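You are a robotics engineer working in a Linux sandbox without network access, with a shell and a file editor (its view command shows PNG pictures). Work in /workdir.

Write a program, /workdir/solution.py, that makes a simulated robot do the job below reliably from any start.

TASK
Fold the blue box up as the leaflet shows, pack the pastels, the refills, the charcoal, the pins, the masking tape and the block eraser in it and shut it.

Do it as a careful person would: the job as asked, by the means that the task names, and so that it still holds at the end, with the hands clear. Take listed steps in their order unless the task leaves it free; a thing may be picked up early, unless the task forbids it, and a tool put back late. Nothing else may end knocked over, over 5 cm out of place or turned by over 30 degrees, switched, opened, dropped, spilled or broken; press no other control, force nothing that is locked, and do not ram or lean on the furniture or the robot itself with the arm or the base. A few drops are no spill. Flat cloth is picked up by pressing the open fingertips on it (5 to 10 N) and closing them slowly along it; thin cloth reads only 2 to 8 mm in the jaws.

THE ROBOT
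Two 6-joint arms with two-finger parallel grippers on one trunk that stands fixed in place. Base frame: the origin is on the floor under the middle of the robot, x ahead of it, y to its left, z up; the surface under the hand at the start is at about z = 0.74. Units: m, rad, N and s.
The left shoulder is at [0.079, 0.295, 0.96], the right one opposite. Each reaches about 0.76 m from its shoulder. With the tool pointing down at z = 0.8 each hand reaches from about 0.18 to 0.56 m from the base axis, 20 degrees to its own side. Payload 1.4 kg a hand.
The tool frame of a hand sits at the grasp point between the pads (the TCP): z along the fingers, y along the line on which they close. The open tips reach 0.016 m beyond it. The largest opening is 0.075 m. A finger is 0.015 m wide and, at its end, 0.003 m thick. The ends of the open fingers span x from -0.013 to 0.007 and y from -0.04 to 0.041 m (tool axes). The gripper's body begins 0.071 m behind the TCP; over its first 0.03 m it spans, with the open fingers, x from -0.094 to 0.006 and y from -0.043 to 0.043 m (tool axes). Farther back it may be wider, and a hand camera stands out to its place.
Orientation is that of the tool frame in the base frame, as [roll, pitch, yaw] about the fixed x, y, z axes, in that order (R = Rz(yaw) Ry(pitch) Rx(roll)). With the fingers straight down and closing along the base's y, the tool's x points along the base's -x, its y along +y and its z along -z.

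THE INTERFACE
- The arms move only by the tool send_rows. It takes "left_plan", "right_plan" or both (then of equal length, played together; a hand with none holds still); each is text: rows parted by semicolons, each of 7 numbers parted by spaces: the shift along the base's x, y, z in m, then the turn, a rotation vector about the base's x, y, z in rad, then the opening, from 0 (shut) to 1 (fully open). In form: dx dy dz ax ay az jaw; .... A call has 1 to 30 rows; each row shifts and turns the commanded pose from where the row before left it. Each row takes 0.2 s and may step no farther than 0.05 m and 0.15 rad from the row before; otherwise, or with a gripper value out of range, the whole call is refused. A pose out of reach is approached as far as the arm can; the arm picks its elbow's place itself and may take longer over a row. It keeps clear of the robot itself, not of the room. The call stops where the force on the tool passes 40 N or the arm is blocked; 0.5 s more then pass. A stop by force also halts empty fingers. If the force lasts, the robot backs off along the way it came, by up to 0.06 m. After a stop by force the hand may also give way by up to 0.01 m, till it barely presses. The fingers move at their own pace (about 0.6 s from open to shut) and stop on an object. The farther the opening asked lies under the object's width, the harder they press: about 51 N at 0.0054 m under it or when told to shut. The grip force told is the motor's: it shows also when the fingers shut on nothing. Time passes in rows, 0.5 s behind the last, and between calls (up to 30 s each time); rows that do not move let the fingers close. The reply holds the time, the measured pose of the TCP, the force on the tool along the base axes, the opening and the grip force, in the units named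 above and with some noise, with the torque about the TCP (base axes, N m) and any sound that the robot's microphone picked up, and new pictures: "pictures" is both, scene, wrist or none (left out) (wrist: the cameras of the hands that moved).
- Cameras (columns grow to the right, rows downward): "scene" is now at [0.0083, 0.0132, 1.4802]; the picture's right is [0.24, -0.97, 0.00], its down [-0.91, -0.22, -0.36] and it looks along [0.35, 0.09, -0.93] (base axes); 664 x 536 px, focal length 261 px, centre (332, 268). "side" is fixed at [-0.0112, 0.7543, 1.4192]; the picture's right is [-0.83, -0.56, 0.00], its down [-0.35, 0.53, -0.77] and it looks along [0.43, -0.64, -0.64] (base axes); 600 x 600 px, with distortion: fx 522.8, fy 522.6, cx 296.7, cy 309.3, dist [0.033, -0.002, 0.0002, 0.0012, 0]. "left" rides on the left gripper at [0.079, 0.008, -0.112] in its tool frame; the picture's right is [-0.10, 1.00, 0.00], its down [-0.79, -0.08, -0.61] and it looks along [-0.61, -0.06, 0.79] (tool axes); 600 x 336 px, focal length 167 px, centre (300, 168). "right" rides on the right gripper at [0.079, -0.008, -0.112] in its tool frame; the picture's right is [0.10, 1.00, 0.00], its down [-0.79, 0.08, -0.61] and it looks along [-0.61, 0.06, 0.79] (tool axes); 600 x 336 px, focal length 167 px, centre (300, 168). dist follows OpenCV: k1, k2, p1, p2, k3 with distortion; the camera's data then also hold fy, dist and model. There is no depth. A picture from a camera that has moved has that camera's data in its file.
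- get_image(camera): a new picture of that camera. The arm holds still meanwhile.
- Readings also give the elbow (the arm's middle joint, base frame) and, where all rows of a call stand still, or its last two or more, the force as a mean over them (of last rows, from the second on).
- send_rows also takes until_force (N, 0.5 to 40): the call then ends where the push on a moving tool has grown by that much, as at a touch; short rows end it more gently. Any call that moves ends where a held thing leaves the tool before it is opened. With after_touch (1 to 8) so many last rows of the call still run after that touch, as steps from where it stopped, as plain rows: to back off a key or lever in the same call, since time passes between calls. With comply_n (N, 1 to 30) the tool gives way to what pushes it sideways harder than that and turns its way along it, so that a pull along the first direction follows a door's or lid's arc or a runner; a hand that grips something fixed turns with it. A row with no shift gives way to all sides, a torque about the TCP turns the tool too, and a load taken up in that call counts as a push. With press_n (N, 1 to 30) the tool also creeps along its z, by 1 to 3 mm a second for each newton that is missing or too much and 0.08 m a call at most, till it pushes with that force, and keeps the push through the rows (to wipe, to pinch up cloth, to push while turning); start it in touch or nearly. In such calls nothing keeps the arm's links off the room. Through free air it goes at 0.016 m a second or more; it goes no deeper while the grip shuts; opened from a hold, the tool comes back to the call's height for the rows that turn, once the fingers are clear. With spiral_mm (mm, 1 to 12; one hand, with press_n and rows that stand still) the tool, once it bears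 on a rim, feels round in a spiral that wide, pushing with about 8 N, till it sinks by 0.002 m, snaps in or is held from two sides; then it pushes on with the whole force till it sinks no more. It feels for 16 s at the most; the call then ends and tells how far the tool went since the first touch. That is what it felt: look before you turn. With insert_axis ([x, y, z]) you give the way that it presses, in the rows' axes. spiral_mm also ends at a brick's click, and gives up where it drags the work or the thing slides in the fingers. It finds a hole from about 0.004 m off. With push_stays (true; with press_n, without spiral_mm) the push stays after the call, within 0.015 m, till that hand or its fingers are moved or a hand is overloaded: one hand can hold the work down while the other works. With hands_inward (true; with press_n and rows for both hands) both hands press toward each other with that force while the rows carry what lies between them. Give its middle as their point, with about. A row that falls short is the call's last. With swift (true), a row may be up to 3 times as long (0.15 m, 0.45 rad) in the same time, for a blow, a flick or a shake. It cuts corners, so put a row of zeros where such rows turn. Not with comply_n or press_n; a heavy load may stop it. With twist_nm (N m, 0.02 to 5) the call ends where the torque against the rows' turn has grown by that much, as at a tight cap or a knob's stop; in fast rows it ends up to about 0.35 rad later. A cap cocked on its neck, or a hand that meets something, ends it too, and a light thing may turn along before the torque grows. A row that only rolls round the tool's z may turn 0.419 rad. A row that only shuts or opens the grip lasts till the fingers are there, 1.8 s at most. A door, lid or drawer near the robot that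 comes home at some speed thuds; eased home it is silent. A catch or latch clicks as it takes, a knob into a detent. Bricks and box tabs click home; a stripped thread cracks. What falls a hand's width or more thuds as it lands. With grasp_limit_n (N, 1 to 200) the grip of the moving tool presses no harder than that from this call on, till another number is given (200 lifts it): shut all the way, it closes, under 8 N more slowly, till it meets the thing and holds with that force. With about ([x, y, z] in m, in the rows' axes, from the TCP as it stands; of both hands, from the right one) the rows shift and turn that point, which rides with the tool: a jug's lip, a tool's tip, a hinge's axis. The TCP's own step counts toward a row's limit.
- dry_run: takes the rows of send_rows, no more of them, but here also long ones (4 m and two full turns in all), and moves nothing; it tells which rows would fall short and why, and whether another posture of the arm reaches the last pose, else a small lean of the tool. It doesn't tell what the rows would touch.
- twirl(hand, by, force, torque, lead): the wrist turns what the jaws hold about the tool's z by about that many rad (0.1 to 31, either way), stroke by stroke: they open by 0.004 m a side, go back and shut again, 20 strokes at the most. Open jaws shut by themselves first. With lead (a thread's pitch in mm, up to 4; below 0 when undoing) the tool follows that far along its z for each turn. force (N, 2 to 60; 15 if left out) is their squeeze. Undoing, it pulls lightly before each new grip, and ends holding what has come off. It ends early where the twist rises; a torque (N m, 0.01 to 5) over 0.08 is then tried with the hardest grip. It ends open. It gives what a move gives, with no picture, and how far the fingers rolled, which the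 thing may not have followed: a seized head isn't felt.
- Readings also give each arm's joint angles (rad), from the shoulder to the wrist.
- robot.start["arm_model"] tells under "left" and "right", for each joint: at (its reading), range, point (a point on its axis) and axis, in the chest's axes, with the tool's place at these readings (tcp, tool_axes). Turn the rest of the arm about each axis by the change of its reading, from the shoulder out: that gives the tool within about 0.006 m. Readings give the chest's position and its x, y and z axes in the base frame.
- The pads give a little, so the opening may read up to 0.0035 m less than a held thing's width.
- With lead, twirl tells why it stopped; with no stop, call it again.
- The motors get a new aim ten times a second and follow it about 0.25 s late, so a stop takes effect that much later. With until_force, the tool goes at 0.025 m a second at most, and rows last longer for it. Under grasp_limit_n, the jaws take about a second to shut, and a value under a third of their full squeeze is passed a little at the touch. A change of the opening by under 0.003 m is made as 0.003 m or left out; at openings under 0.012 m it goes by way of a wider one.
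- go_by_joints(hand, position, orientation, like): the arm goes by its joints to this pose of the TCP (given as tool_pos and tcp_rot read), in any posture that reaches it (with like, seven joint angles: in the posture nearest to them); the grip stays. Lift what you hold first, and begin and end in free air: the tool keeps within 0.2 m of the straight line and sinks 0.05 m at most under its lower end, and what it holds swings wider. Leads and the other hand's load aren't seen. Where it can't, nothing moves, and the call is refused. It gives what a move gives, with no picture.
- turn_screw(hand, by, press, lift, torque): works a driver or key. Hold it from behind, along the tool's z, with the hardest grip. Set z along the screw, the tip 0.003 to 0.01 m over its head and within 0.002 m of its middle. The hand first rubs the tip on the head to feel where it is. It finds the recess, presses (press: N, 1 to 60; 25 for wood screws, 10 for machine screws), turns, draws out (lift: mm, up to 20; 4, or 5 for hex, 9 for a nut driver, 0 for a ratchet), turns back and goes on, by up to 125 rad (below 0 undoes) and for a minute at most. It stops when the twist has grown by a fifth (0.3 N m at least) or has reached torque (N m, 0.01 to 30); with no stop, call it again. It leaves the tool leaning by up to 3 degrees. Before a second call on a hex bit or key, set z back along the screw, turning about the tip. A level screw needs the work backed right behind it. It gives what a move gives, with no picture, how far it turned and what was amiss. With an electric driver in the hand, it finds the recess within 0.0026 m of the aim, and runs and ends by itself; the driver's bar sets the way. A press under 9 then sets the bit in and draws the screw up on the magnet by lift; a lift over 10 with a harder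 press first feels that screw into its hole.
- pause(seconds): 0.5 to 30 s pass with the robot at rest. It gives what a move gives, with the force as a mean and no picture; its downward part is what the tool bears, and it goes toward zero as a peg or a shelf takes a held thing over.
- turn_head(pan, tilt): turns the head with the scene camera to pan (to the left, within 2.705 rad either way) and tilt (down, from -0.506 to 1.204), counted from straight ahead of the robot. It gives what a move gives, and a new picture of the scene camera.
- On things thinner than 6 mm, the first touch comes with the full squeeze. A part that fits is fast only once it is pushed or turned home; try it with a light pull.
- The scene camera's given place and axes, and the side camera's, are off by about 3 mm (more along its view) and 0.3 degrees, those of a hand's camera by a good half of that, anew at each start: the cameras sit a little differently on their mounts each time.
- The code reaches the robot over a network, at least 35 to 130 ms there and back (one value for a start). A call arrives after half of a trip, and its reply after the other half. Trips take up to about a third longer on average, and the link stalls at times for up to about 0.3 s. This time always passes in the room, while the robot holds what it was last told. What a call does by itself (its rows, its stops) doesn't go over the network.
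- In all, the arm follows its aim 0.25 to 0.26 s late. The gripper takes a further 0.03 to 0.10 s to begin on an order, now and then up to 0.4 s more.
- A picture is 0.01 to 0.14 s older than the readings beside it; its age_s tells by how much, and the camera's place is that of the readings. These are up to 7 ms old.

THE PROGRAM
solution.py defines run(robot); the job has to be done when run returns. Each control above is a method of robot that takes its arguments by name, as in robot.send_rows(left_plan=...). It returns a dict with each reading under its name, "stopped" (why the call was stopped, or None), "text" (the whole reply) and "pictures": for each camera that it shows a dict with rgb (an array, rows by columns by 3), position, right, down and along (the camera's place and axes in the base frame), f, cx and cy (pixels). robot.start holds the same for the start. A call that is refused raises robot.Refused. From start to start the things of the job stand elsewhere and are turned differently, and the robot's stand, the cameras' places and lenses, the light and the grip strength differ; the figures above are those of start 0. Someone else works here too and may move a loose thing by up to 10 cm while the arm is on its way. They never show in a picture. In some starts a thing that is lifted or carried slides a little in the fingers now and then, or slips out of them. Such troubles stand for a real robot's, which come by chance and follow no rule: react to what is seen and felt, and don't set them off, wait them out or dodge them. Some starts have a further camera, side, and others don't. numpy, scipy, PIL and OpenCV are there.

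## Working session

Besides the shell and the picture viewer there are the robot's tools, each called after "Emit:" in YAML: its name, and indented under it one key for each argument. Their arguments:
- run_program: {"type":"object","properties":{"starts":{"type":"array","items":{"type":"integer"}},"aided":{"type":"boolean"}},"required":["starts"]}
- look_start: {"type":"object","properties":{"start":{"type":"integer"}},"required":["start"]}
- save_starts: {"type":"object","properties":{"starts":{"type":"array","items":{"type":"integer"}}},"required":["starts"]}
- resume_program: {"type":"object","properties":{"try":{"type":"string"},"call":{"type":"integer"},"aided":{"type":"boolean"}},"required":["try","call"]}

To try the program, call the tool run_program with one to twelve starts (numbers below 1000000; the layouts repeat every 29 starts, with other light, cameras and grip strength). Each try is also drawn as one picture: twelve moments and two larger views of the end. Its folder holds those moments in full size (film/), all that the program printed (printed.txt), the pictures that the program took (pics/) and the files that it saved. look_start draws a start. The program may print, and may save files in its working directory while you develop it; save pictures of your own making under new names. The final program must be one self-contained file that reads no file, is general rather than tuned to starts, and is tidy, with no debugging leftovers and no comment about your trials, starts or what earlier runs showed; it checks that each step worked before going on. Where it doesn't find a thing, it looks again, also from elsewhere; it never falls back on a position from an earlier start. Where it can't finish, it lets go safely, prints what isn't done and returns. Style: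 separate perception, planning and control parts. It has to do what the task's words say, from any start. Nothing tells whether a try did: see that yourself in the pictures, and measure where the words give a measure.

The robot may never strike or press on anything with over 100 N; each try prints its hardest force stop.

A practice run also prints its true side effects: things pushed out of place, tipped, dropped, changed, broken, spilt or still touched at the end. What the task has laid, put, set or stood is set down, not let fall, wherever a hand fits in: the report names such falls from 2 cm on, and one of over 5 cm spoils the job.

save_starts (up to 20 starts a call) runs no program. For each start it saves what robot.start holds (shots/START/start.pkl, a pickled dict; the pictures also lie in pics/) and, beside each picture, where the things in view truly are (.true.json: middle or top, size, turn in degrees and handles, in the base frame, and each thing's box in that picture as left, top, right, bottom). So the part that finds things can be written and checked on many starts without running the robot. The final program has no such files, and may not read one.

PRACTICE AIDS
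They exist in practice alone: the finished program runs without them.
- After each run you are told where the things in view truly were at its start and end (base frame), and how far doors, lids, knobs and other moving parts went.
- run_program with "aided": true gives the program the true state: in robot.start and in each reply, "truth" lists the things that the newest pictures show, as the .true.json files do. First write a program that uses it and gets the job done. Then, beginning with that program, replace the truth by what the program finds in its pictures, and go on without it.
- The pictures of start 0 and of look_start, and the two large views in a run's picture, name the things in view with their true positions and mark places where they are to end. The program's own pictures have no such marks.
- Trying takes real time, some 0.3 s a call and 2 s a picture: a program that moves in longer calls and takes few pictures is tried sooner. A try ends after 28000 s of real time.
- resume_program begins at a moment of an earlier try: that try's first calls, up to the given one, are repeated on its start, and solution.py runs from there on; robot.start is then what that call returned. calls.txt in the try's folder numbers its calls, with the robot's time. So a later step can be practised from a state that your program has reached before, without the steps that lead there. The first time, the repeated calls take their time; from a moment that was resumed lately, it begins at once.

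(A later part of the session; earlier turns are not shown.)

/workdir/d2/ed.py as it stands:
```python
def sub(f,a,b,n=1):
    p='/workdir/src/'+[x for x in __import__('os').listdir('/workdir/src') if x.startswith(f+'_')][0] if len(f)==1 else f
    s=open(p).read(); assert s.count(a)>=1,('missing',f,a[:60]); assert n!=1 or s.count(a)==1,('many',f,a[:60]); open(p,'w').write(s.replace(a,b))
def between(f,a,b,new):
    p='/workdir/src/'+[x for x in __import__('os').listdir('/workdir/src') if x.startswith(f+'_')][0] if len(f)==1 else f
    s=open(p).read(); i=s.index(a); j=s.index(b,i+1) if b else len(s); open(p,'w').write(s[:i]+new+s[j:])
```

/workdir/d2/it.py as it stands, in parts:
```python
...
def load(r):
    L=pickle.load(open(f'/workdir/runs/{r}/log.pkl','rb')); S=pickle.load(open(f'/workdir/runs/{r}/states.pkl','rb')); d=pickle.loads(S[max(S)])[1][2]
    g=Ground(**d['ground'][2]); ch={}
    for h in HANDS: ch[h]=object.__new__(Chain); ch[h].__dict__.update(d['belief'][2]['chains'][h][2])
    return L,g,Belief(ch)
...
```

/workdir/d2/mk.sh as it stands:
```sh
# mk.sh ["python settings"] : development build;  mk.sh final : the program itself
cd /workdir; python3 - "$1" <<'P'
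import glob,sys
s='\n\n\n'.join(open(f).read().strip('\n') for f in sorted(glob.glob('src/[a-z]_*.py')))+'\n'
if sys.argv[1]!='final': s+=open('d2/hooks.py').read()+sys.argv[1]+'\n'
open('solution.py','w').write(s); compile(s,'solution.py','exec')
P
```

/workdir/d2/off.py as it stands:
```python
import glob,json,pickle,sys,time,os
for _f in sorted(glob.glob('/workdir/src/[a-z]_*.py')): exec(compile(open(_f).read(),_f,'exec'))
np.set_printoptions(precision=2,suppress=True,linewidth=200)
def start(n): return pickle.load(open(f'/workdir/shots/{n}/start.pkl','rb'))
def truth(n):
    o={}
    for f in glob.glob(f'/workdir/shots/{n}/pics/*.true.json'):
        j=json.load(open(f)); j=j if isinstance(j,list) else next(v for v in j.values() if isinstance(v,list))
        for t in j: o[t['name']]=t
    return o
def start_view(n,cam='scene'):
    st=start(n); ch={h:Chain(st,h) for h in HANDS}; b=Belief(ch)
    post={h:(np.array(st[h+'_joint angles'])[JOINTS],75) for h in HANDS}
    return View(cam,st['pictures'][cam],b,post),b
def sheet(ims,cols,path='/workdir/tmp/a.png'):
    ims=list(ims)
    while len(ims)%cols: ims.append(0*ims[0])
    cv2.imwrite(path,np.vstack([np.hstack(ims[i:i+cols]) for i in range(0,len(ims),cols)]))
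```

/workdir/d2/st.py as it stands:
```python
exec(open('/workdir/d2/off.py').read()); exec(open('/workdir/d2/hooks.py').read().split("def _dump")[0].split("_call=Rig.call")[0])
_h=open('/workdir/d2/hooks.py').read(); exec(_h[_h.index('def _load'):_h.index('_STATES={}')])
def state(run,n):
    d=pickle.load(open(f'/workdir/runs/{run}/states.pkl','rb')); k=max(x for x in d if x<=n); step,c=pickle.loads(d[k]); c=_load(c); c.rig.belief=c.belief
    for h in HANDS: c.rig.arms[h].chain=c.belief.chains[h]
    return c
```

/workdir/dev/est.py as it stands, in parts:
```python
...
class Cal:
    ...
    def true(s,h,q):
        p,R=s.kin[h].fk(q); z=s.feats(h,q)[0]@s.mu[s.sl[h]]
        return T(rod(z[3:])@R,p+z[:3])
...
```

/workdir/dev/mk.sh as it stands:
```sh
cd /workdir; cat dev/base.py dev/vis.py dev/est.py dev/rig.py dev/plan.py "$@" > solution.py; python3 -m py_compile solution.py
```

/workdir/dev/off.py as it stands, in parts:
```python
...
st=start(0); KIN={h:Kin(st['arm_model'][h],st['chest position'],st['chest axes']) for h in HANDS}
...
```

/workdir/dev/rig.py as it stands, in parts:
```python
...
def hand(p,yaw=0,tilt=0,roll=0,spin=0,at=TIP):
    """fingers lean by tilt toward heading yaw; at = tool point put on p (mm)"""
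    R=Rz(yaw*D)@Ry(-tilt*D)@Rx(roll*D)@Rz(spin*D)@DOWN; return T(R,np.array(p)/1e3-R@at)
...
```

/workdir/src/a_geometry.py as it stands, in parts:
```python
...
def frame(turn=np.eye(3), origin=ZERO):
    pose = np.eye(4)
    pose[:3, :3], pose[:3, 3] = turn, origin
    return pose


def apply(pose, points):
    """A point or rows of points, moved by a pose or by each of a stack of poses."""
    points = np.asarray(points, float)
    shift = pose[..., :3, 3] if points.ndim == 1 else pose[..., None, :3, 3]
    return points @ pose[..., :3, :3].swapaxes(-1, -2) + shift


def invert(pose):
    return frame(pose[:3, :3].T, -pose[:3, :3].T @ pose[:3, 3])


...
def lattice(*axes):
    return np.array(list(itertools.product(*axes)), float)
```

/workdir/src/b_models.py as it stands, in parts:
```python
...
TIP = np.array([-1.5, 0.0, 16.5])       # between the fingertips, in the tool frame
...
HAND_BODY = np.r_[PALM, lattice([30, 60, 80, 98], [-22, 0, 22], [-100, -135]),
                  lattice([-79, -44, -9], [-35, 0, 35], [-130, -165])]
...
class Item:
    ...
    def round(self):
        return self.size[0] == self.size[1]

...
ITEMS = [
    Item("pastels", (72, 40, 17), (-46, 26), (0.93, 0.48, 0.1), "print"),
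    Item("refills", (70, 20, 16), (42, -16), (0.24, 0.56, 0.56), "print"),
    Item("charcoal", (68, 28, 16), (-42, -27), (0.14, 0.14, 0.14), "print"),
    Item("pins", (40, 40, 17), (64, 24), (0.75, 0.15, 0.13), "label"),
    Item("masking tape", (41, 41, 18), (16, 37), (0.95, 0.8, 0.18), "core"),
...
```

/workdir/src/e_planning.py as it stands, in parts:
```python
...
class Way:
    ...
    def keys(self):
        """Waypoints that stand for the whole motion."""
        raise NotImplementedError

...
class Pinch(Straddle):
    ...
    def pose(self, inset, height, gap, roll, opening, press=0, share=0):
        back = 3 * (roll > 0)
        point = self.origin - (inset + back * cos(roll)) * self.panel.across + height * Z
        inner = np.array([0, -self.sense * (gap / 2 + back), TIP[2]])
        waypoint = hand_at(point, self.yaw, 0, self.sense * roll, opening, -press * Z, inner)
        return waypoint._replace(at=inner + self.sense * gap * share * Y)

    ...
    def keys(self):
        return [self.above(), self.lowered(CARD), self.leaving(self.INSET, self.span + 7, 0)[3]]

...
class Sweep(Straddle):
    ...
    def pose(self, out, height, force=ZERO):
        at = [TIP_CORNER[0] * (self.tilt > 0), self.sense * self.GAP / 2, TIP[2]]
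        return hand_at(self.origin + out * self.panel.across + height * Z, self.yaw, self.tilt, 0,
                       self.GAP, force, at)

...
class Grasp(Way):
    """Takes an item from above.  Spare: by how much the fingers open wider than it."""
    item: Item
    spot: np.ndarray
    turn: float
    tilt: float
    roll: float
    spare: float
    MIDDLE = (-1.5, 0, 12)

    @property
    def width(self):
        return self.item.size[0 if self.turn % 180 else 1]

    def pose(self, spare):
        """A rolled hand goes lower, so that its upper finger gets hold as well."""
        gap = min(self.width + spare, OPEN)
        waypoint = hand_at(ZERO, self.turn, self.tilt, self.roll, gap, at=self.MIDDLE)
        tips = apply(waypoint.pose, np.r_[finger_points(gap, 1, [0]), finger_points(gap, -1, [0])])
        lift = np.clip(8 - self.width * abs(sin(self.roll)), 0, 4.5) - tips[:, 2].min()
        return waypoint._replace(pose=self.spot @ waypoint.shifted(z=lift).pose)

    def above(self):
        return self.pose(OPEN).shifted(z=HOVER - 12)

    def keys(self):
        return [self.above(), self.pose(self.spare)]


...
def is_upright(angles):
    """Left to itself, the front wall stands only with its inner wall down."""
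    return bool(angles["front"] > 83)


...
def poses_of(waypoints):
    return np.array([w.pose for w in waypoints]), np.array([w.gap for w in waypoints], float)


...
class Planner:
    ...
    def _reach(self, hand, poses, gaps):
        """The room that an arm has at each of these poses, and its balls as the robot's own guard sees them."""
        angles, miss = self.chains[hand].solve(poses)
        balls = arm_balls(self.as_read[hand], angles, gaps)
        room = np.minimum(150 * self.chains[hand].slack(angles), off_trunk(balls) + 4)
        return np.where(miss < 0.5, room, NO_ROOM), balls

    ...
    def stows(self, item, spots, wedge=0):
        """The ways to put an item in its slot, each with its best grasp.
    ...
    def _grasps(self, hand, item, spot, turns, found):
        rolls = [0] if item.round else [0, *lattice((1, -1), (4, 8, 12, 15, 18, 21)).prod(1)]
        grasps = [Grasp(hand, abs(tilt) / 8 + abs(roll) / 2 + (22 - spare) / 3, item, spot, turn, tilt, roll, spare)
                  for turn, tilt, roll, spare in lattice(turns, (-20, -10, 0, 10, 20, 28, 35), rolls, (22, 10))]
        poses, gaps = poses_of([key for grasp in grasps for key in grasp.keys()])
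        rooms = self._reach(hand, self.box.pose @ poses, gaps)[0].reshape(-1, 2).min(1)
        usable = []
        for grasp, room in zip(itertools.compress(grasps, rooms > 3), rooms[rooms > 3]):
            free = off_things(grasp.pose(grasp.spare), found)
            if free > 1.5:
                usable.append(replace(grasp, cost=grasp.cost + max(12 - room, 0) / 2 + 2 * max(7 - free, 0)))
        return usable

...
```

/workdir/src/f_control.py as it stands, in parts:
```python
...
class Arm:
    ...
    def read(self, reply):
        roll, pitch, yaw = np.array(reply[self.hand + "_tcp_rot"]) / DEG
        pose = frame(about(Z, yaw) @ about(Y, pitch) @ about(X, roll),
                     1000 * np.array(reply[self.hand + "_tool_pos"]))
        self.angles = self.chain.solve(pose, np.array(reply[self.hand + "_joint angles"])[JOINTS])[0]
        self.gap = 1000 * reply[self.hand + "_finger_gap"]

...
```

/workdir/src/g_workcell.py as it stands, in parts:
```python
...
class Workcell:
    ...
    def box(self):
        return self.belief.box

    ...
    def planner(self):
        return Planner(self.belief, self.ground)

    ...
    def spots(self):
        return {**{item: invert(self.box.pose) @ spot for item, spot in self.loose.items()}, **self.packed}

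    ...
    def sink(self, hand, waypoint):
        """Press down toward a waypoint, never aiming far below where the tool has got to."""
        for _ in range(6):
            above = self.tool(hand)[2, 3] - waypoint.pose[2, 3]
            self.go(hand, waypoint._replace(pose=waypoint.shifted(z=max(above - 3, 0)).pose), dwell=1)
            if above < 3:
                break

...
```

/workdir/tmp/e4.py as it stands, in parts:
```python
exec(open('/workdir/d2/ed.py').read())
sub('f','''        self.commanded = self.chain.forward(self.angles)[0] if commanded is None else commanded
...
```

```bash
cd /workdir && cat src/h_skills.py | sed -n '/^def stow/,$p' | head -120; grep -n "def find_items" -A75 src/g_workcell.py
```

```text
def stow(cell, item, sure):
    """Sure: its spot has been seen twice, so glare in the hand's camera is no reason to stop."""
    way = come_over(cell, item, sure)
    hand, arm = way.hand, cell.rig.arms[way.hand]
    if item in cell.packed and is_stowed(item, cell.packed[item], cell.packed):
        return
    gap = fetch(cell, item, way.grasp, sure)
    try:
        cell.approach(hand, way.pose(HOVER).opened(0), carrying=True)
        set_down(cell, hand, way.pose(), gap)
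    except Trouble:
        if arm.opening == 0 and arm.gap > gap - 6:
            cell.travel({hand: way.grasp.pose(7).shifted(z=HOVER).opened(0).on(cell.box)})
            set_down(cell, hand, way.grasp.pose(7), gap)
        raise
    if not cell.see_item(cell.look(hand), item, item.home):
        raise Trouble(f"no sign of the {item.name}")
233:    def find_items(self, wanted):
234-        """Search the table and the box, from the head and then from the hands, till the wanted item shows."""
235-        places = (self.box.x, self.box.y), (400, 300), (400, -300)
236-        for view in itertools.chain(self.head_views(), self.hand_views(*places)):
237-            for item in ITEMS:
238-                if item == wanted or item not in self.spots and view.name == "scene":
239-                    spot = locate_item(view, item, self.ground, credible=partial(self.is_credible, view, item))
240-                    self.note(item, spot)
241-                    if spot is not None:
242-                        self.first_sight.setdefault(item, (view, spot))
243-            if wanted in self.spots:
244-                return True
245-        return False
246-
247-    def look_inside(self):
248-        """Note which items have moved in the box, and tell which don't show there."""
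249-        items, known = ITEMS, dict(self.packed)
250-        for view in self.hand_views((self.box.x, self.box.y)):
251-            self.belief.loosen(3)
252-            self.observe([view])
253-            items = [item for item in items if not self.see_item(view, item, known.get(item, item.home))]
254-            if not items:
255-                break
256-        for item, spot in known.items():        # the truth lies between two sightings that agree
257-            if item in self.packed and max(offset(item, spot, self.packed[item])) < 9:
258-                self.packed[item] = frame(spot[:3, :3], (spot + self.packed[item])[:3, 3] / 2)
259-        return items
260-
261-    def see_item(self, view, item, expected):
262-        """Whether an item shows where it is expected, or else in the box; its spot is noted."""
263-        def credible(spot):
264-            spot = invert(self.box.pose) @ spot
265-            return offset(item, spot, expected)[0] < 25 or is_inside(spot) and all(
266-                offset(item, spot, taken)[0] > 12 for other, taken in self.packed.items() if other != item)
267-
268-        spot = locate_item(view, item, self.ground, self.box.pose @ expected, credible)
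269-        if spot is not None:
270-            self.note(item, spot)
271-        return spot is not None
272-
273-    def get_ready(self):
274-        """Find the blank and the free table, and learn how the hands lie off their readings."""
275-        self.rig.swing({hand: [self.rig.readings_for(hand, PARKED[hand].pose)] for hand in HANDS}, PARKED)
276-        self.belief.expect_place((450, -50, 0), 100)
277-        self.ground = survey_ground(self.find_box(swing=75), self.box)
278-        for number, (u, v, height, tilt, turn) in enumerate(
279-                [(-20, 132, 120, 15, 0), (-60, 108, 80, 30, 40), (10, 144, 70, 20, -35)]):
280-            goals = {}
281-            for hand in HANDS:
282-                point = apply(self.box.pose, [u, 40 + v * SIDE[hand], height])
283-                aimed = hand_at(point, self.belief.chains[hand].bearing(point), tilt).pose
284-                spun = twisted(np.r_[ZERO, aimed[:3, 2] * turn * SIDE[hand] * DEG], point) @ aimed
285-                goals[hand] = Waypoint(spun, OPEN)
286-            self.rig.swing({hand: [self.rig.readings_for(hand, goals[hand].pose)] for hand in HANDS}, goals)
287-            views = [self.view(hand) for hand in HANDS]
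288-            for view in views:
289-                angles = self.rig.arms[view.name].angles
290-                observe_fingers(self.belief, view, angles)
291-                mount = invert(self.belief.chains[view.name].forward(angles)[0]) @ view.told.pose
292-                self.hand_cameras.setdefault(view.name, (replace(view.told, pose=mount), view.free))
293-            self.observe(views, reaches=(8, 4) if number else (25, 15, 8, 4))
294-
```

```bash
cd /workdir && cat > tmp/t10.py <<'E'
exec(open('/workdir/d2/st.py').read())
d=pickle.load(open('/workdir/runs/132_start199/states.pkl','rb')); print(sorted(d)[-8:])
c=state('132_start199',700)
item=[i for i in ITEMS if 'tape' in i.name][0]
print(c.box.x,c.box.y,c.box.yaw)
for k,s in c.spots.items(): print(k.name,(c.box.pose@s)[:3,3].round())
P=c.planner
for x in (660,680,693,710,730,760):
    spot=invert(c.box.pose)@frame(origin=(x,213,745))
    out=[]
    for tilt in (10,20,28,35,42,50,58):
        best=-99
        for turn in range(0,360,15):
            g=Grasp('left',0,item,spot,turn,tilt,0,22)
            poses,gaps=poses_of(g.keys())
            r=P._reach('left',c.box.pose@poses,gaps)[0]
            best=max(best,r.min())
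        out.append(round(best))
    print(x,out)
E
python3 tmp/t10.py
```

```text
[617, 619, 621, 623, 625, 627, 629, 631]
352.1241413153624 -80.69846469655822 -0.13275577161545493
block eraser [ 480. -512.  742.]
masking tape [692. 210. 745.]
pastels [310. -59. 742.]
refills [393. -98. 742.]
charcoal [ 315. -111.  742.]
pins [418. -58. 742.]
660 [-99, -99, -99, 51, 74, 77, 78]
680 [-99, -99, -99, 8, 67, 73, 75]
693 [-99, -99, -99, -99, 45, 70, 72]
710 [-99, -99, -99, -99, 7, 66, 69]
730 [-99, -99, -99, -99, -99, 35, 64]
760 [-99, -99, -99, -99, -99, -99, 29]
```

```bash
cd /workdir && grep -n "HAND_BODY\|PALM\|^DOWN\|^TIP\|CAMERA" src/*.py | head -30; sed -n '/^def finger_points/,/^def arm_balls/p' src/b_models.py; sed -n '/^def come_over/,/^def stow/p' src/h_skills.py
```

```text
src/b_models.py:11:DOWN = np.diag([-1.0, 1.0, -1.0])       # fingers down, hand camera toward the robot
src/b_models.py:12:TIP = np.array([-1.5, 0.0, 16.5])       # between the fingertips, in the tool frame
src/b_models.py:13:TIP_CORNER = np.array([6.0, 0.0, 16.5])  # what touches first when the fingers lean forward
src/b_models.py:91:PALM = lattice(np.linspace(-94, 6, 6), np.linspace(-43, 43, 5), [-71, -101])
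src/b_models.py:92:HAND_BODY = np.r_[PALM, lattice([30, 60, 80, 98], [-22, 0, 22], [-100, -135]),
src/b_models.py:103:    return np.r_[HAND_BODY, finger_points(gap, 1), finger_points(gap, -1)]
src/c_perception.py:205:        parts = [finger_points(gap, side, (0, 36, 80)) for side in (1, -1)] + [PALM * [1, 1.3, 1]]
src/c_perception.py:207:            parts.append(HAND_BODY[len(PALM):])
src/e_planning.py:592:    gaps = [off_card(apply(way.rolling(way.INSET, way.span)[-1].pose, PALM), found) for way in ways]
src/e_planning.py:689:    return off_card(apply(waypoint.pose, np.vstack([HAND_BODY] + fingers)), found)
src/e_planning.py:818:        body = apply(place @ poses[index], HAND_BODY)
def finger_points(gap, side, heights=(8, 20, 32, 44, 58, 72)):
    """Points on one finger (tool frame), at these distances from its tip."""
    return np.array([[x, side * (gap / 2 + y), TIP[2] - height] for height in heights
                     for x in (-9 - 0.45 * height, -1.5, 6) for y in (0, 3 + 0.28 * height)])


def hand_points(gap):
    return np.r_[HAND_BODY, finger_points(gap, 1), finger_points(gap, -1)]


def arm_balls(chain, angles, gap):
def come_over(cell, item, sure):
    """Bring a hand right over an item.  Returns the way to stow it, with the grasp where the item lies."""
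    for _ in range(3):
        ways = cell.planner.stows(item, cell.spots) or cell.planner.stows(item, cell.spots, wedge=6)
        if not ways:
            raise Trouble(f"no hand gets at the {item.name}")
        way, planned = prepare(cell, ways), cell.spots[item]
        cell.park(OTHER[way.hand])
        cell.travel({way.hand: replace(way.grasp, spot=planned).above().on(cell.box)})
        if not cell.see_item(cell.view(way.hand), item, planned) and not sure:
            break
        if max(offset(item, cell.spots[item], planned)) < 15:
            return replace(way, grasp=replace(way.grasp, spot=cell.spots[item]))
    raise Trouble(f"no sign of the {item.name}")


def fetch(cell, item, grasp, sure):
    """Take an item up.  Returns the gap of the fingers on it."""
    hand, around = grasp.hand, grasp.pose(grasp.spare)
    cell.place(hand, around.shifted(z=HOVER - 20), around.shifted(z=20))
    if item in cell.loose and not sure:
        seen = locate_item(cell.view(hand), item, cell.ground, cell.loose[item])
        if seen is not None and (abs(invert(cell.loose[item]) @ seen)[:2, 3] > (16, grasp.spare / 2 + 2)).any():
            raise Trouble(f"the {item.name} is no longer between the fingers")
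    cell.go(hand, around, step=8, dwell=1)
    if apply(cell.tool(hand), TIP)[2] > apply(around.pose, TIP)[2] + 5:
        raise Trouble("a finger has landed on something")
    cell.go(hand, grasp.pose(4), dwell=1)
    cell.go(hand, grasp.pose(4).opened(0), sudden=True, dwell=5, grasp_limit_n=15)
    gap = cell.rig.arms[hand].gap
    if not item.size[2] - 5 < gap < grasp.width + 6:
        raise Trouble(f"the fingers have no proper hold of the {item.name}")
    cell.go(hand, grasp.pose(4).opened(0).shifted(z=HOVER), step=18, carrying=True)
    return gap


def set_down(cell, hand, waypoint, gap):
    """Lower what the fingers hold at this gap, and let go of it."""
    held = waypoint.opened(0)
    cell.place(hand, held.shifted(z=HOVER - 15), held.shifted(z=24), step=18, carrying=True)
    if cell.rig.arms[hand].gap < gap - 6:
        raise Slipped("the fingers are empty")
    cell.go(hand, held, step=6, dwell=2)
    cell.release(hand, waypoint)
    cell.go(hand, waypoint.shifted(z=25), waypoint.shifted(z=HOVER - 12), waypoint.shifted(z=HOVER).opened(OPEN),
            step=18, dwell=2)


def stow(cell, item, sure):
```

```bash
cd /workdir && sed -n 88,125p src/b_models.py; cat > tmp/t11.py <<'E'
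exec(open('/workdir/d2/st.py').read())
item=[i for i in ITEMS if 'tape' in i.name][0]
for tilt in (28,35,42,46,50,54,58):
    g=Grasp('left',0,item,frame(origin=(0,0,5)),0,tilt,0,22)
    print(tilt, apply(g.pose(22).pose,HAND_BODY)[:,2].min().round(1), apply(g.pose(22).pose,TIP).round(1))
E
python3 tmp/t11.py; python3 - <<'E'
import glob,json,os
import numpy as np
res=[]
for d in sorted(glob.glob('/workdir/shots/*')):
    best={}
    for f in glob.glob(d+'/pics/*.true.json')+glob.glob(d+'/*.true.json'):
        t=json.load(open(f))
        t=t if isinstance(t,list) else t.get('things',t)
        for th in t:
            if th['name'] in ('pastels','refills','charcoal','pins','masking tape','block eraser'):
                m=th['middle']; best[th['name']]=round(1000*min(np.hypot(m[0]-.079,m[1]-.295),np.hypot(m[0]-.079,m[1]+.295)))
    if best: res.append((max(best.values()),os.path.basename(d),max(best,key=best.get)))
print(sorted(res)[-14:])
E
```

```text
    [0, 0, .67, .33, 0, 0, 44], [0, 0, 0, 0, 1, 0, 47], [0, 0, 0, .5, .5, 0, 50],
    [0, .25, .75, 0, 0, 0, 55], [0, .5, .5, 0, 0, 0, 55], [0, .75, .25, 0, 0, 0, 55]])
RADII = np.r_[HAND_BALLS[:, 3], LINK_BALLS[:, 6]]
PALM = lattice(np.linspace(-94, 6, 6), np.linspace(-43, 43, 5), [-71, -101])
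HAND_BODY = np.r_[PALM, lattice([30, 60, 80, 98], [-22, 0, 22], [-100, -135]),
                  lattice([-79, -44, -9], [-35, 0, 35], [-130, -165])]


def finger_points(gap, side, heights=(8, 20, 32, 44, 58, 72)):
    """Points on one finger (tool frame), at these distances from its tip."""
    return np.array([[x, side * (gap / 2 + y), TIP[2] - height] for height in heights
                     for x in (-9 - 0.45 * height, -1.5, 6) for y in (0, 3 + 0.28 * height)])


def hand_points(gap):
    return np.r_[HAND_BODY, finger_points(gap, 1), finger_points(gap, -1)]


def arm_balls(chain, angles, gap):
    pose, points, _ = chain.forward(angles)
    spread = np.outer([1, -1, 1, -1] + [0] * 9, Y) * np.asarray(gap)[..., None, None] / 2
    return np.concatenate([apply(pose, HAND_BALLS[:, :3] + spread), LINK_BALLS[:, :6] @ points], -2)


CARD = 2.8


@dataclass(frozen=True)
class Panel:
    """A piece of the blank, in the box frame with the blank flat."""
    parent: str
    hinge: tuple        # a point on its crease
    outward: float      # heading from the crease to the opposite edge
    outline: list

    @property
    def across(self):
        return np.r_[direction(self.outward), 0]
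28 69.2 [ 2.1  0.  13. ]
35 52.2 [ 2.6  0.  13.8]
42 34.5 [ 3.   0.  14.5]
46 24.2 [ 3.2  0.  14.9]
50 13.9 [ 3.4  0.  15.2]
54 3.5 [ 3.6  0.  15.6]
58 -6.8 [ 3.8  0.  15.9]Traceback (most recent call last):
  File "<stdin>", line 11, in <module>
KeyError: 'middle'
```

```bash
cd /workdir && python3 - <<'E'
import glob,json,os
import numpy as np
res=[]
for d in sorted(glob.glob('/workdir/shots/*')):
    best={}
    for f in glob.glob(d+'/pics/*.true.json')+glob.glob(d+'/*.true.json'):
        t=json.load(open(f))
        t=t if isinstance(t,list) else t.get('things',t)
        for th in t:
            if th['name'] in ('pastels','refills','charcoal','pins','masking tape','block eraser') and 'middle' in th:
                m=th['middle']; best[th['name']]=round(1000*min(np.hypot(m[0]-.079,m[1]-.295),np.hypot(m[0]-.079,m[1]+.295)))
    if best: res.append((max(best.values()),os.path.basename(d),max(best,key=best.get)))
print(len(res),sorted(res)[-20:])
E
python3 - <<'E'
exec(open('/workdir/d2/st.py').read())
c=state('132_start199',700); print(c.ground.edge,c.ground.limit)
item=[i for i in ITEMS if 'tape' in i.name][0]
P=c.planner
for x in (680,693,710,720,730,745,760):
    spot=invert(c.box.pose)@frame(origin=(x,213,745))
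    out=[]
    for tilt in (35,40,44,48):
        best=-99
        for turn in range(0,360,30):
            g=Grasp('left',0,item,spot,turn,tilt,0,22)
            poses,gaps=poses_of(g.keys())
            r=P._reach('left',c.box.pose@poses,gaps)[0]
            best=max(best,r.min())
        out.append(round(best))
    print(x,out)
E
```

```text
0 []
240.0 592.7214560199292
680 [7, 53, 70, 73]
693 [-99, 28, 59, 69]
710 [-99, -32, 27, 57]
720 [-99, -99, 0, 39]
730 [-99, -99, -99, 17]
745 [-99, -99, -99, -99]
760 [-99, -99, -99, -99]
```

```bash
cd /workdir && cat tmp/t7.py | head -30; sed -n 1,140p d2/hooks.py
```

```text
import pickle,glob,re,numpy as np,collections
E=collections.defaultdict(list); V=collections.defaultdict(list)
def rel(p,x,y,yaw):
    a=np.radians(yaw); d=np.array(p[:2])-(x,y); return np.array([d[0]*np.cos(a)+d[1]*np.sin(a),-d[0]*np.sin(a)+d[1]*np.cos(a)])
for r in sorted(glob.glob('/workdir/runs/124_*')+glob.glob('/workdir/runs/11[0-7]_*')):
    try: L=pickle.load(open(r+'/log.pkl','rb'))
    except Exception: continue
    got={}
    for e in L:
        b=e['truth'].get('blue box')
        for name,_,g in e.get('items',[]):
            t=e['truth'].get(name)
            if g is None or not t or not b or e['name']=='scene': continue
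            tr=rel(np.array(t['centre'])*1e3,b['centre'][0]*1e3,b['centre'][1]*1e3,b['yaw']); me=rel(g[:2,3],*e['box'][:3])
            if abs(tr).max()>90 or abs(me-tr).max()>12: continue
            k='close' if e['tag'].startswith('stow') else 'over' if e['tag'].startswith('hand_v') else None
            if k: got[name,k]=me-tr; got[name,'t']=tr
    for (name,k),v in got.items():
        E[name,k].append(v)
        if k=='close' and (name,'over') in got: E[name,'mean'].append((v+got[name,'over'])/2)
for k in sorted(E): a=np.array(E[k]); print(k,len(a),a.mean(0).round(1),a.std(0).round(1),a.min(0).round(),a.max(0).round())


# ---- development hooks
import pickle as _pk, time as _tm, traceback as _tb
_TN={'near':'left side','far':'right side','front':'front wall','top':'wall top','inner':'inner wall','back':'back wall','lid':'lid','flap':'lid flap'}
for _n,_m in(('near','left'),('far','right')): _TN.update({_n+' front ear':_m+' front ear',_n+' back ear':_m+' back ear',_n+' wing':_m+' lid wing'})
_S=dict(n=0,t=0,truth={},log=[],seen={},line=[],cell=None)
def _ab(n): return ''.join(w[0] for w in n.split()) if ' ' in n else n[:3]
def _say(*a):
    with open('trace.txt','a') as f: print('#%d'%_S['n'],*a,file=f)
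_call=Rig.call
def call(s,control,**a):
    r=_call(s,control,**a); _S['n']+=1; _S['t']=r.get('time_s',_S['t']); _S['F']={h:r[h+'_ft_force'] for h in HANDS} if 'left_ft_force' in r else _S.get('F')
    if 'left_grip_force' in r: _S['G']={h:r[h+'_grip_force'] for h in HANDS}
    if r.get('truth'): _S['truth']={t['name']:t for t in r['truth']}
    if control=='send_rows' and _S.get('F') and max(np.linalg.norm(f) for f in _S['F'].values())>33: _say('FORCE',_where(),_S['F'])
    if r.get('heard'): _say('HEARD',r['heard'])
    if r.get('stopped'): _say('STOP',_where(),r['stopped'][:100])
    if any('out of reach' in k for k in r): _say('SHORT',_where(),[(k,r[k]) for k in r if 'out of reach' in k],len(str(a.get('left_plan') or a.get('right_plan')).split(';')),'rows; apart %.0f'%apart(*(arm_balls(s.belief.chains[h],*s.postures()[h]) for h in HANDS)),[s.arms[h].angles.round(3).tolist() for h in HANDS])
    return r
Rig.call=call
def _where():
    fr=[f for f in _tb.extract_stack() if f.name in _SK]; return '%s:%d'%(fr[-1].name,fr[-1].lineno) if fr else ''
_SK='drag slide pinch_up sweep_over turn_ear crack_strip tuck_strip press_home hold_front_wall lift_lid push_lid_up close_lid prepare measure get_ready let_go unhold fetch stow pack find_items come_over set_down look_inside hand_views head_views'.split()
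def _tru(n): return _S['truth'].get('blue box '+_TN[n],{}).get('now')
def _cmp(cell,names):
    b=cell.box; t=_S['truth'].get('blue box'); o='box %.0f,%.0f,%.0f'%(b.x,b.y,b.yaw)
    if t: o+=' (err %.1f,%.1f,%.1f%s)'%(b.x-t['centre'][0]*1e3,b.y-t['centre'][1]*1e3,wrap(b.yaw-t['yaw'],180),' tilt %d'%t['tilt'] if t.get('tilt') else '')
    for n in CREASES:
        x=_tru(n)
        if n in names or x is not None and abs(x-b.angles[n])>5: o+=' %s%s=%.0f'%('' if n in names else '!',_ab(n),b.angles[n])+('' if x is None else '/%.0f'%x)
    return o
_view=Workcell.view
def view(s,name):
    pic=s.rig.call('get_image',camera=name)['pictures'][name]; v=View(name,pic,s.belief,s.rig.postures()); v.rec=dict(name=name,pic=pic,post=s.rig.postures(),n=_S['n'],truth=_S['truth'],tag=_where(),mean=s.belief.mean.copy()); _S['log'].append(v.rec); return v
Workcell.view=view
_obs=Workcell.observe
def observe(s,views,**o):
    pre=(s.belief.mean.copy(),s.belief.cover.astype(np.float64)); fit=_obs(s,views,**o); R=o.get('ranges') or {}
    views[-1].rec.update(pre=pre,opts=o,count=len(views),fit=fit.values,post_mean=s.belief.mean.copy())
    _say('  see',_where(),'+'.join(v.name[0] for v in views),'%d/%d'%(fit.found.sum(),len(fit.found)),_cmp(s,R),' '.join('s%.2f'%fit.support(n) for n in R)); return fit
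Workcell.observe=observe
_arr=Planner.arrange
def arrange(s,ways,*a,**k):
    p=_arr(s,ways,*a,**k); w=p.way
    _say(type(ways[0]).__name__,getattr(ways[0],'name',''),'room %.0f'%p.room,w and ' '.join('%s=%s'%(k,v if k=='hand' else round(float(v))) for k,v in vars(w).items() if k in('hand','offset','sense','tilt','first','roll','peak','turn','cost')),w and hasattr(w,'grasp') and 'grasp %.0f t%.0f r%.0f s%.0f'%(w.grasp.turn,w.grasp.tilt,w.grasp.roll,w.grasp.spare) or '','' if not p.hold else 'hold %.0f,%.0f'%tuple(apply(p.hold.pose,TIP_CORNER)[:2]),'' if not p.grip else '-> %.0f,%.0f,%.0f by %s'%(p.box.x,p.box.y,p.box.yaw,type(p.grip).__name__)); return p
Planner.arrange=arrange
def _dump(o):
    if type(o).__name__ in('Workcell','Rig','Arm','Chain','Belief','Ground','Camera','Box'): return('@',type(o).__name__,_dump({k:({} if k=='first_sight' else v) for k,v in o.__dict__.items() if k!='robot'}))
    if type(o).__name__=='Waypoint': return('@w',tuple(o))
    if isinstance(o,dict): return{('@i'+k.name if isinstance(k,Item) else k):_dump(v) for k,v in o.items()}
    if type(o) in(list,tuple): return type(o)(_dump(v) for v in o)
    return o
def _load(o):
    if isinstance(o,tuple) and o and isinstance(o[0],str) and o[0]=='@w': return Waypoint(*o[1])
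    if isinstance(o,tuple) and o and isinstance(o[0],str) and o[0]=='@': x=object.__new__(globals()[o[1]]); x.__dict__.update(_load(o[2])); return x
    if isinstance(o,dict): return{({'@i'+i.name:i for i in ITEMS}.get(k,k)):_load(v) for k,v in o.items()}
    if type(o) in(list,tuple): return type(o)(_load(v) for v in o)
    return o
_STATES={}
def _mark(cell): _STATES[_S['n']]=_pk.dumps((_S['step'],_dump(cell)))
_att=attempt
def attempt(cell,ranges,skill,*a):
    _mark(cell); n0=_S['n']
    def wrapped(cell,*a):
        try: skill(cell,*a)
        except Trouble as e: _say('TROUBLE',type(e).__name__,str(e)[:80]); _S['line'].append('[%s %s]'%(type(e).__name__,str(e)[:60])); raise
    r=_att(cell,ranges,wrapped,*a)
    _say('=> @%d'%n0,skill.__name__,a,_cmp(cell,ranges))
    _S['line'].append(skill.__name__[:2]+':'+','.join('%.0f'%cell.box.angles[n]+('' if _tru(n) is None or abs(_tru(n)-cell.box.angles[n])<3 else '/%.0f'%_tru(n)) for n in ranges))
    if AID: cell.belief.expect_angles({n:_tru(n) for n in CREASES if _tru(n) is not None and abs(_tru(n)-cell.box.angles[n])>4},1.5)
    return r
_go=Rig.move
def move(s,paths,**o):
    n=len(list(paths.values())[0])
    if FINE and n>FINE and _where().split(':')[0] in WATCH:
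        for k in range(0,n,FINE): move(s,{h:p[k:k+FINE] for h,p in paths.items()},**{**o,'dwell':o.get('dwell',0)*(k+FINE>=n)})
        return
    try: _go(s,paths,**o)
    finally:
        w=_where(); cell=_S['cell']; F=_S['F']
        if w.split(':')[0] in WATCH:
            for cam in CAMS:
                cam={'w':list(paths)[0],'o':OTHER[list(paths)[0]]}.get(cam,cam); _S['log'].append(dict(name=cam,pic=s.call('get_image',camera=cam)['pictures'][cam],n=_S['n'],truth=_S['truth'],tag=w,watch=1))
            t=_S['truth']; b=t.get('blue box'); to=invert(cell.box.pose); out=''
            for h in paths:
                a=s.arms[h]; out+=' |%s '%h[0]+' '.join('%.0f,%.0f,%.1f'%tuple(apply(to@s.tool(h),[-1.5,k*a.gap/2,16.5])) for k in((1,-1) if a.gap>2 else (0,)))+' g%.1f G%.0f'%(a.gap,_S['G'][h])+' F%.0f,%.0f,%.0f'%tuple(F[h])
            if b: out+=' |box %.0f,%.0f,%.0f y%.0f t%.0f'%(*np.array(b['centre'])*1e3,b['yaw'],b.get('tilt',0))
            ch={n:_tru(n) for n in CREASES if _tru(n) is not None and abs(_tru(n)-_S['seen'].get(n,0))>0.9}; _S['seen'].update(ch)
            for i in ITEMS:
                x=t.get(i.name); x=x and '%.0f,%.0f,%.0f y%.0f t%.0f'%(*np.array(x['centre'])*1e3,x['yaw'],x.get('tilt',0))
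                if x and x!=_S['seen'].setdefault(i.name,x): _S['seen'][i.name]=x; out+=' %s %s'%(i.name[:3],x)
            _say('    ',w,out,' '.join('%s=%.0f'%(_ab(n),x) for n,x in ch.items()))
Rig.move=move
_ls=Arm.learn_sag
def learn_sag(s,t):
    _S.setdefault('sag',[]).append((s.hand,_S['n'],_where(),s.angles.copy(),s.commanded.copy(),s.expected.copy(),s.aimed.copy(),s.sag.copy(),s.wanted.copy(),s.wrench.copy())); _ls(s,t)
Arm.learn_sag=learn_sag
_lag=Sweep.lag
def lag(s,t,a):
    r=_lag(s,t,a)
    if r>4 or a==s.peak and _S.get('lagn')!=_S['n']: _say('  lag',s.name,'%.0f: %.1f'%(a,r)); _S['lagn']=_S['n']
    return r
Sweep.lag=lag
FINE=0; AID=False; WATCH=(); CAMS=('w',); RESUME=None; UNTIL=99; SKIP=()
def run(robot):
    global RESUME
    t0=_tm.process_time(); first=0
    if isinstance(RESUME,list):
        def _d(r):
            c=_load(_pk.loads(_pk.load(open('/workdir/runs/%s/states.pkl'%r[0],'rb'))[r[1]])[1])
            return sum(abs(c.rig.arms[h].angles-np.array(robot.start[h+'_joint angles'])[JOINTS]).sum() for h in HANDS)
        RESUME=min(RESUME,key=_d)
    try:
        if RESUME:
            first,d=_pk.loads(_pk.load(open('/workdir/runs/%s/states.pkl'%RESUME[0],'rb'))[RESUME[1]]); cell=_S['cell']=_load(d); cell.rig.robot=robot; _S['n']=RESUME[1]
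            for h in HANDS:
                a=cell.rig.arms[h]; a.chain=cell.belief.chains[h]; a.__dict__.setdefault('adrift',False)
                if a.commanded.shape==(6,): a.commanded=a.chain.forward(a.commanded)[0]
            cell.rig.belief=cell.belief; cell.__dict__.setdefault('loose',{}); cell.__dict__.setdefault('setbacks',0); cell.__dict__.setdefault('packed',{}); cell.__dict__.setdefault('first_sight',{})
            if len(RESUME)>2: first=RESUME[2]
        else: cell=_S['cell']=Workcell(robot); cell.get_ready()
        for k,st in enumerate(STEPS):
            if k<first or k>UNTIL or k in SKIP: continue
            _S['step']=k; _say('STEP',k,st[0]); _S['line'].append('| %d@%d'%(k,_S['n'])); _mark(cell)
            if not carry_out(cell,*st[1:]): _S['line'].append('FAILED'); break
        else: _S['step']=min(UNTIL,k)+1; _mark(cell); _S['line'].append('| END@%d'%_S['n'])
        cell.park(*HANDS)
    except (Trouble,Unfinished) as e: _S['line'].append('STOPPED %r'%e); cell.let_go()
    except Exception: print(_tb.format_exc()[-900:])
    finally:
        print(' '.join(_S['line']),'t=%.0f cpu=%.0f'%(_S['t'],_tm.process_time()-t0)); _pk.dump(_STATES,open('states.pkl','wb')); _pk.dump(_S['log'],open('log.pkl','wb')); _pk.dump(_S.get('sag'),open('sag.pkl','wb'))
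_abt=Belief.absorb_touch
def absorb_touch(s,hand,angles,at,height):
    a=apply(s.tool_pose(hand,angles),at)[2]-height; _abt(s,hand,angles,at,height); _say('  touch',_where(),hand[0],'%.1f -> %.1f'%(a,apply(s.tool_pose(hand,angles),at)[2]-height),'mount',s.mean[s.PARTS[hand]][-6:-3].round(1),'F %.0f'%_S['F'][hand][2])
Belief.absorb_touch=absorb_touch

AID_ITEMS=False
def _spot(name):
    t=_S['truth'].get(name)
```

```bash
cd /workdir && cat > tmp/t12.py <<'E'
import pickle,glob,numpy as np
names=('pastels','refills','charcoal','pins','masking tape','block eraser')
for r in sorted(glob.glob('/workdir/runs/132_*')+glob.glob('/workdir/runs/124_*')+glob.glob('/workdir/runs/11[0-7]_*')):
    try: L=pickle.load(open(r+'/log.pkl','rb'))
    except Exception: continue
    last={}; out=[]; far=0
    for e in L:
        b=e['truth'].get('blue box')
        for n in names+('felt pad','cork pad'):
            t=e['truth'].get(n)
            if not t or 'centre' not in t: continue
            p=np.array(t['centre'])*1e3
            if n in names and p[2]<756: far=max(far,min(np.hypot(p[0]-79,p[1]-295),np.hypot(p[0]-79,p[1]+295)))
            if n in last and p[2]<756 and last[n][2]<756 and np.hypot(*(p-last[n])[:2])>10 and abs(p[1])>180 and abs(last[n][1])>180: out.append('%s#%d %+.0f,%+.0f'%(n[:4],e['n'],*(p-last[n])[:2]))
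            if p[2]<756: last[n]=p
    print(r[14:],round(far),*out)
E
python3 tmp/t12.py
```

```text
110_start146 436 mask#278 +1,+10
111_start121 521
112_start145 482
113_start143 574
114_start121 521
115_start145 482
116_start123 503
117_start124 531
117_start150 520
117_start151 436
117_start152 500
117_start172 574
117_start174 508 bloc#646 +59,+14 bloc#650 +38,+9
117_start175 438
117_start177 493 char#595 -30,-1
124_start184 501
124_start185 427 mask#245 +1,+10 felt#549 +0,+11 past#680 +10,-4
124_start186 520 refi#39 -16,-13 pins#39 -8,-10 cork#128 -13,-19 past#287 +23,+15 char#287 +24,+15 mask#287 +24,+15 felt#434 +25,+16
124_start187 422
124_start188 582 mask#604 +67,-9 mask#608 +20,-3
124_start189 602
124_start190 530 refi#483 -43,+8
124_start191 505
124_start192 504
124_start193 571
132_start155 501
132_start194 498
132_start195 518 mask#742 -21,+22
132_start196 590
132_start197 445 refi#561 +25,-18
132_start198 529
132_start199 619 past#272 +16,+2 char#272 +16,+3 mask#272 +16,+4
132_start200 545
132_start201 574
132_start202 445 past#239 -1,+18 char#239 +1,+13 felt#387 +0,+17
```

```bash
cd /workdir && python3 - <<'E'
exec(open('/workdir/d2/ed.py').read())
sub('e',"lattice(turns, (-20, -10, 0, 10, 20, 28, 35), rolls, (22, 10))]","lattice(turns, Grasp.TILTS, rolls, (22, 10))]")
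sub('e',"    MIDDLE = (-1.5, 0, 12)\n","    MIDDLE = (-1.5, 0, 12)\n    TILTS = (-20, -10, 0, 10, 20, 28, 35, 42, 48)   # leaning farther, the hand camera would meet the table\n")
sub('k',"""    for _ in range(6):
        if not is_upright(cell.box.angles):""","""    for _ in range(10):
        if not is_upright(cell.box.angles):""")
E
cat > tmp/t13.py <<'E'
exec(open('/workdir/d2/st.py').read())
c=state('132_start199',606)
item=[i for i in ITEMS if 'tape' in i.name][0]
for x in (693,710,725):
    c.spots[item][:] if 0 else None
    spots=dict(c.spots); spots[item]=invert(c.box.pose)@frame(origin=(x,213,745))
    ws=c.planner.stows(item,spots)
    print(x,[(w.hand[0],round(w.cost,1),w.grasp.turn,w.grasp.tilt,w.turn,w.tilt) for w in ws[:4]])
E
bash d2/mk.sh "AID=False; RESUME=('132_start199',606,16)" && python3 tmp/t13.py && python3 -c "import solution" && echo ok
```

```text
693 [('l', np.float64(7.0), np.float64(0.0), np.float64(42.0), np.float64(0.0), np.float64(30.0)), ('l', np.float64(7.0), np.float64(0.0), np.float64(42.0), np.float64(30.0), np.float64(30.0)), ('l', np.float64(9.3), np.float64(0.0), np.float64(42.0), np.float64(210.0), np.float64(30.0)), ('l', np.float64(11.3), np.float64(0.0), np.float64(42.0), np.float64(0.0), np.float64(20.0))]
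710 [('l', np.float64(10.0), np.float64(0.0), np.float64(42.0), np.float64(0.0), np.float64(30.0)), ('l', np.float64(10.0), np.float64(0.0), np.float64(42.0), np.float64(30.0), np.float64(30.0)), ('l', np.float64(12.2), np.float64(0.0), np.float64(42.0), np.float64(210.0), np.float64(30.0)), ('l', np.float64(14.2), np.float64(0.0), np.float64(42.0), np.float64(0.0), np.float64(20.0))]
725 [('l', np.float64(10.0), np.float64(0.0), np.float64(48.0), np.float64(0.0), np.float64(30.0)), ('l', np.float64(10.0), np.float64(0.0), np.float64(48.0), np.float64(30.0), np.float64(30.0)), ('l', np.float64(12.3), np.float64(0.0), np.float64(48.0), np.float64(210.0), np.float64(30.0)), ('l', np.float64(15.8), np.float64(0.0), np.float64(48.0), np.float64(0.0), np.float64(20.0))]
ok
```

Emit:
resume_program:
  try: "132_start199"
  call: 606
  aided: true

```text
start 199: the program ran to its end; ended at 1565 s after 140 calls; force stops 0; side effects: none; picture: runs/133_start199/film.png
truly, at the start (base frame, m): blue box middle [0.453, -0.115, 0.741], turned -3.0 degrees; pastels middle [0.511, 0.247, 0.753], turned -99.0 degrees; blue box inside top [0.453, -0.114, 0.743], turned -3.0 degrees; refills middle [0.317, -0.465, 0.753], turned -101.0 degrees; charcoal middle [0.594, 0.228, 0.753], turned -109.0 degrees; pins middle [0.4, -0.487, 0.753], turned -111.0 degrees; masking tape middle [0.677, 0.209, 0.754], turned -100.0 degrees; block eraser middle [0.482, -0.508, 0.753], turned -102.0 degrees; blue box left front ear middle [0.329, -0.21, 0.741], turned to -0.0 degrees (shut 90.0, open 0.0); blue box left side middle [0.333, -0.11, 0.741], turned to 0.0 degrees (shut 90.0, open 0.0); blue box inner wall middle [0.447, -0.266, 0.741], turned to 0.0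 degrees (shut 90.0, open 0.0); blue box wall top middle [0.448, -0.24, 0.741], turned to -0.0 degrees (shut 90.0, open 0.0); blue box front wall middle [0.449, -0.213, 0.741], turned to -0.0 degrees (shut 90.0, open 0.0); blue box left back ear middle [0.338, -0.013, 0.741], turned to 0.0 degrees (shut 90.0, open 0.0); cork pad middle [0.4, -0.487, 0.742], turned -105.0 degrees; blue box right front ear middle [0.569, -0.22, 0.741], turned to -0.0 degrees (shut 90.0, open 0.0)
truly, at the end (base frame, m): blue box middle [0.357, -0.092, 0.741], turned 1.0 degrees; pastels middle [0.311, -0.071, 0.751], turned 0.0 degrees; blue box inside top [0.357, -0.09, 0.743], turned 1.0 degrees; refills middle [0.397, -0.11, 0.751], turned 1.0 degrees; charcoal middle [0.316, -0.122, 0.751], turned 0.0 degrees; pins middle [0.42, -0.07, 0.751], turned -140.0 degrees; masking tape middle [0.371, -0.057, 0.752], turned -99.0 degrees; cork pad middle [0.4, -0.486, 0.742], turned -104.0 degrees; blue box wall top middle [0.357, -0.163, 0.789], turned to 88.1 degrees (shut 90.0, open 0.0); blue box left front ear middle [0.29, -0.164, 0.765], turned to 89.6 degrees (shut 90.0, open 0.0); blue box front wall middle [0.358, -0.167, 0.765], turned to 89.4 degrees (shut 90.0, open 0.0); blue box inner wall middle [0.357, -0.159, 0.766], turned to 91.0 degrees (shut 90.0, open 0.0); blue box lid flap middle [0.357, -0.155, 0.77], turned to 87.1 degrees (shut 90.0, open 0.0); blue box right front ear middle [0.425, -0.162, 0.765], turned to 89.6 degrees (shut 90.0, open 0.0); blue box left side middle [0.26, -0.093, 0.765], turned to 89.6 degrees (shut 90.0, open 0.0); blue box left lid wing middle [0.266, -0.089, 0.771], turned to 94.3 degrees (shut 90.0, open 0.0)
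truly, parts that move: blue box left front ear turns from 90 (shut) to 0 (open) degrees: -0 at the start, -25.1 to 145.6 on the way, 89.6 at the end; blue box left side turns from 90 (shut) to 0 (open) degrees: 0 at the start, 0 to 146.9 on the way, 89.6 at the end; blue box inner wall turns from 90 (shut) to 0 (open) degrees: 0 at the start, 0 to 119.9 on the way, 91 at the end; blue box wall top turns from 90 (shut) to 0 (open) degrees: -0 at the start, -2.3 to 90 on the way, 88.1 at the end; blue box front wall turns from 90 (shut) to 0 (open) degrees: -0 at the start, -0.6 to 90.6 on the way, 89.4 at the end; blue box left back ear turns from 90 (shut) to 0 (open) degrees: 0 at the start, -25.5 to 156.8 on the way, 90.2 at the end; blue box right front ear turns from 90 (shut) to 0 (open) degrees: -0 at the start, -17.8 to 145.4 on the way, 89.6 at the end; blue box lid flap turns from 90 (shut) to 0 (open) degrees: 0 at the start, 0 to 141.1 on the way, 87.1 at the end
| 16@606 mas:+1-1 y0 | 17@627 blo:+1+2 y0 | 18@645 <l:95 | 19@648 <l:88 | 20@650 | 21@652 <l:89 <l:86 li:14,0 pu:37,2 | 22@692 cl:93,88/93 pr:95 pr:97/92 | END@745 t=1565 cpu=29
```

```bash
cd /workdir && cp -r src src_bak_133 && bash d2/mk.sh final && python3 -c "import solution" && echo ok && wc solution.py && awk 'length>120{print FILENAME":"FNR": "length}' solution.py; python3 - <<'E'
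import ast,re,collections
src=open('/workdir/solution.py').read(); t=ast.parse(src)
names=collections.Counter(re.findall(r'[A-Za-z_]\w*',src))
defs=set()
for n in ast.walk(t):
    if isinstance(n,(ast.FunctionDef,ast.ClassDef)): defs.add(n.name)
    if isinstance(n,ast.Name) and isinstance(n.ctx,ast.Store): defs.add(n.id)
    if isinstance(n,ast.Attribute) and isinstance(n.ctx,ast.Store): defs.add(n.attr)
    if isinstance(n,ast.alias): defs.add((n.asname or n.name).split('.')[0])
    if isinstance(n,ast.arg): defs.add(n.arg)
print('once:',[d for d in defs if names[d]<2])
for f in ast.walk(t):
    if isinstance(f,ast.FunctionDef):
        st={n.id for n in ast.walk(f) if isinstance(n,ast.Name) and isinstance(n.ctx,ast.Store)}|{a.arg for a in f.args.args}
        ld={n.id for n in ast.walk(f) if isinstance(n,ast.Name) and isinstance(n.ctx,ast.Load)}
        u=st-ld-{'_','self'}
        if u: print(f.name,u)
E
grep -n -i "print(\|open(\|truth\|start [0-9]\|trial\|debug\|TODO\|earlier run" solution.py; sed -n 1,40p solution.py
```

```text
ok
  3040  16431 139353 solution.py
once: ['__post_init__']
2482:        for item, spot in known.items():        # the truth lies between two sightings that agree
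3038:        print("Stopped:", reason)
3040:    print("Not done: " + "; ".join(step[0] for step in left) if left else "The box is packed and shut.")
"""Fold the blue mailer box, pack six things in it and shut it.

The file has these parts: geometry, models, perception, planning, control, skills, job.
Lengths are in mm, forces in N and angles in degrees; only joint angles and rotation
vectors are in rad.

The box frame lies under the middle of the floor panel: u runs across the blank, away
from the robot, v along it toward the lid, z up.  "Near" and "far" are as the robot sees
them.  The angle of a crease is 0 where the card lies flat.
"""
import itertools
import re
from contextlib import suppress
from copy import copy
from dataclasses import dataclass, replace
from functools import cached_property, partial
from typing import NamedTuple

import cv2
import numpy as np

# ======================================================================================
# Geometry
# ======================================================================================

DEG = np.pi / 180
X, Y, Z = np.eye(3)
ZERO = np.zeros(3)


def length(vectors):
    return np.sqrt(np.einsum("...i,...i", vectors, vectors))


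def rotation(vector):
    return cv2.Rodrigues(np.asarray(vector, float))[0]


def rotation_vector(matrix):
    """Of one matrix, or of a stack of them."""
```

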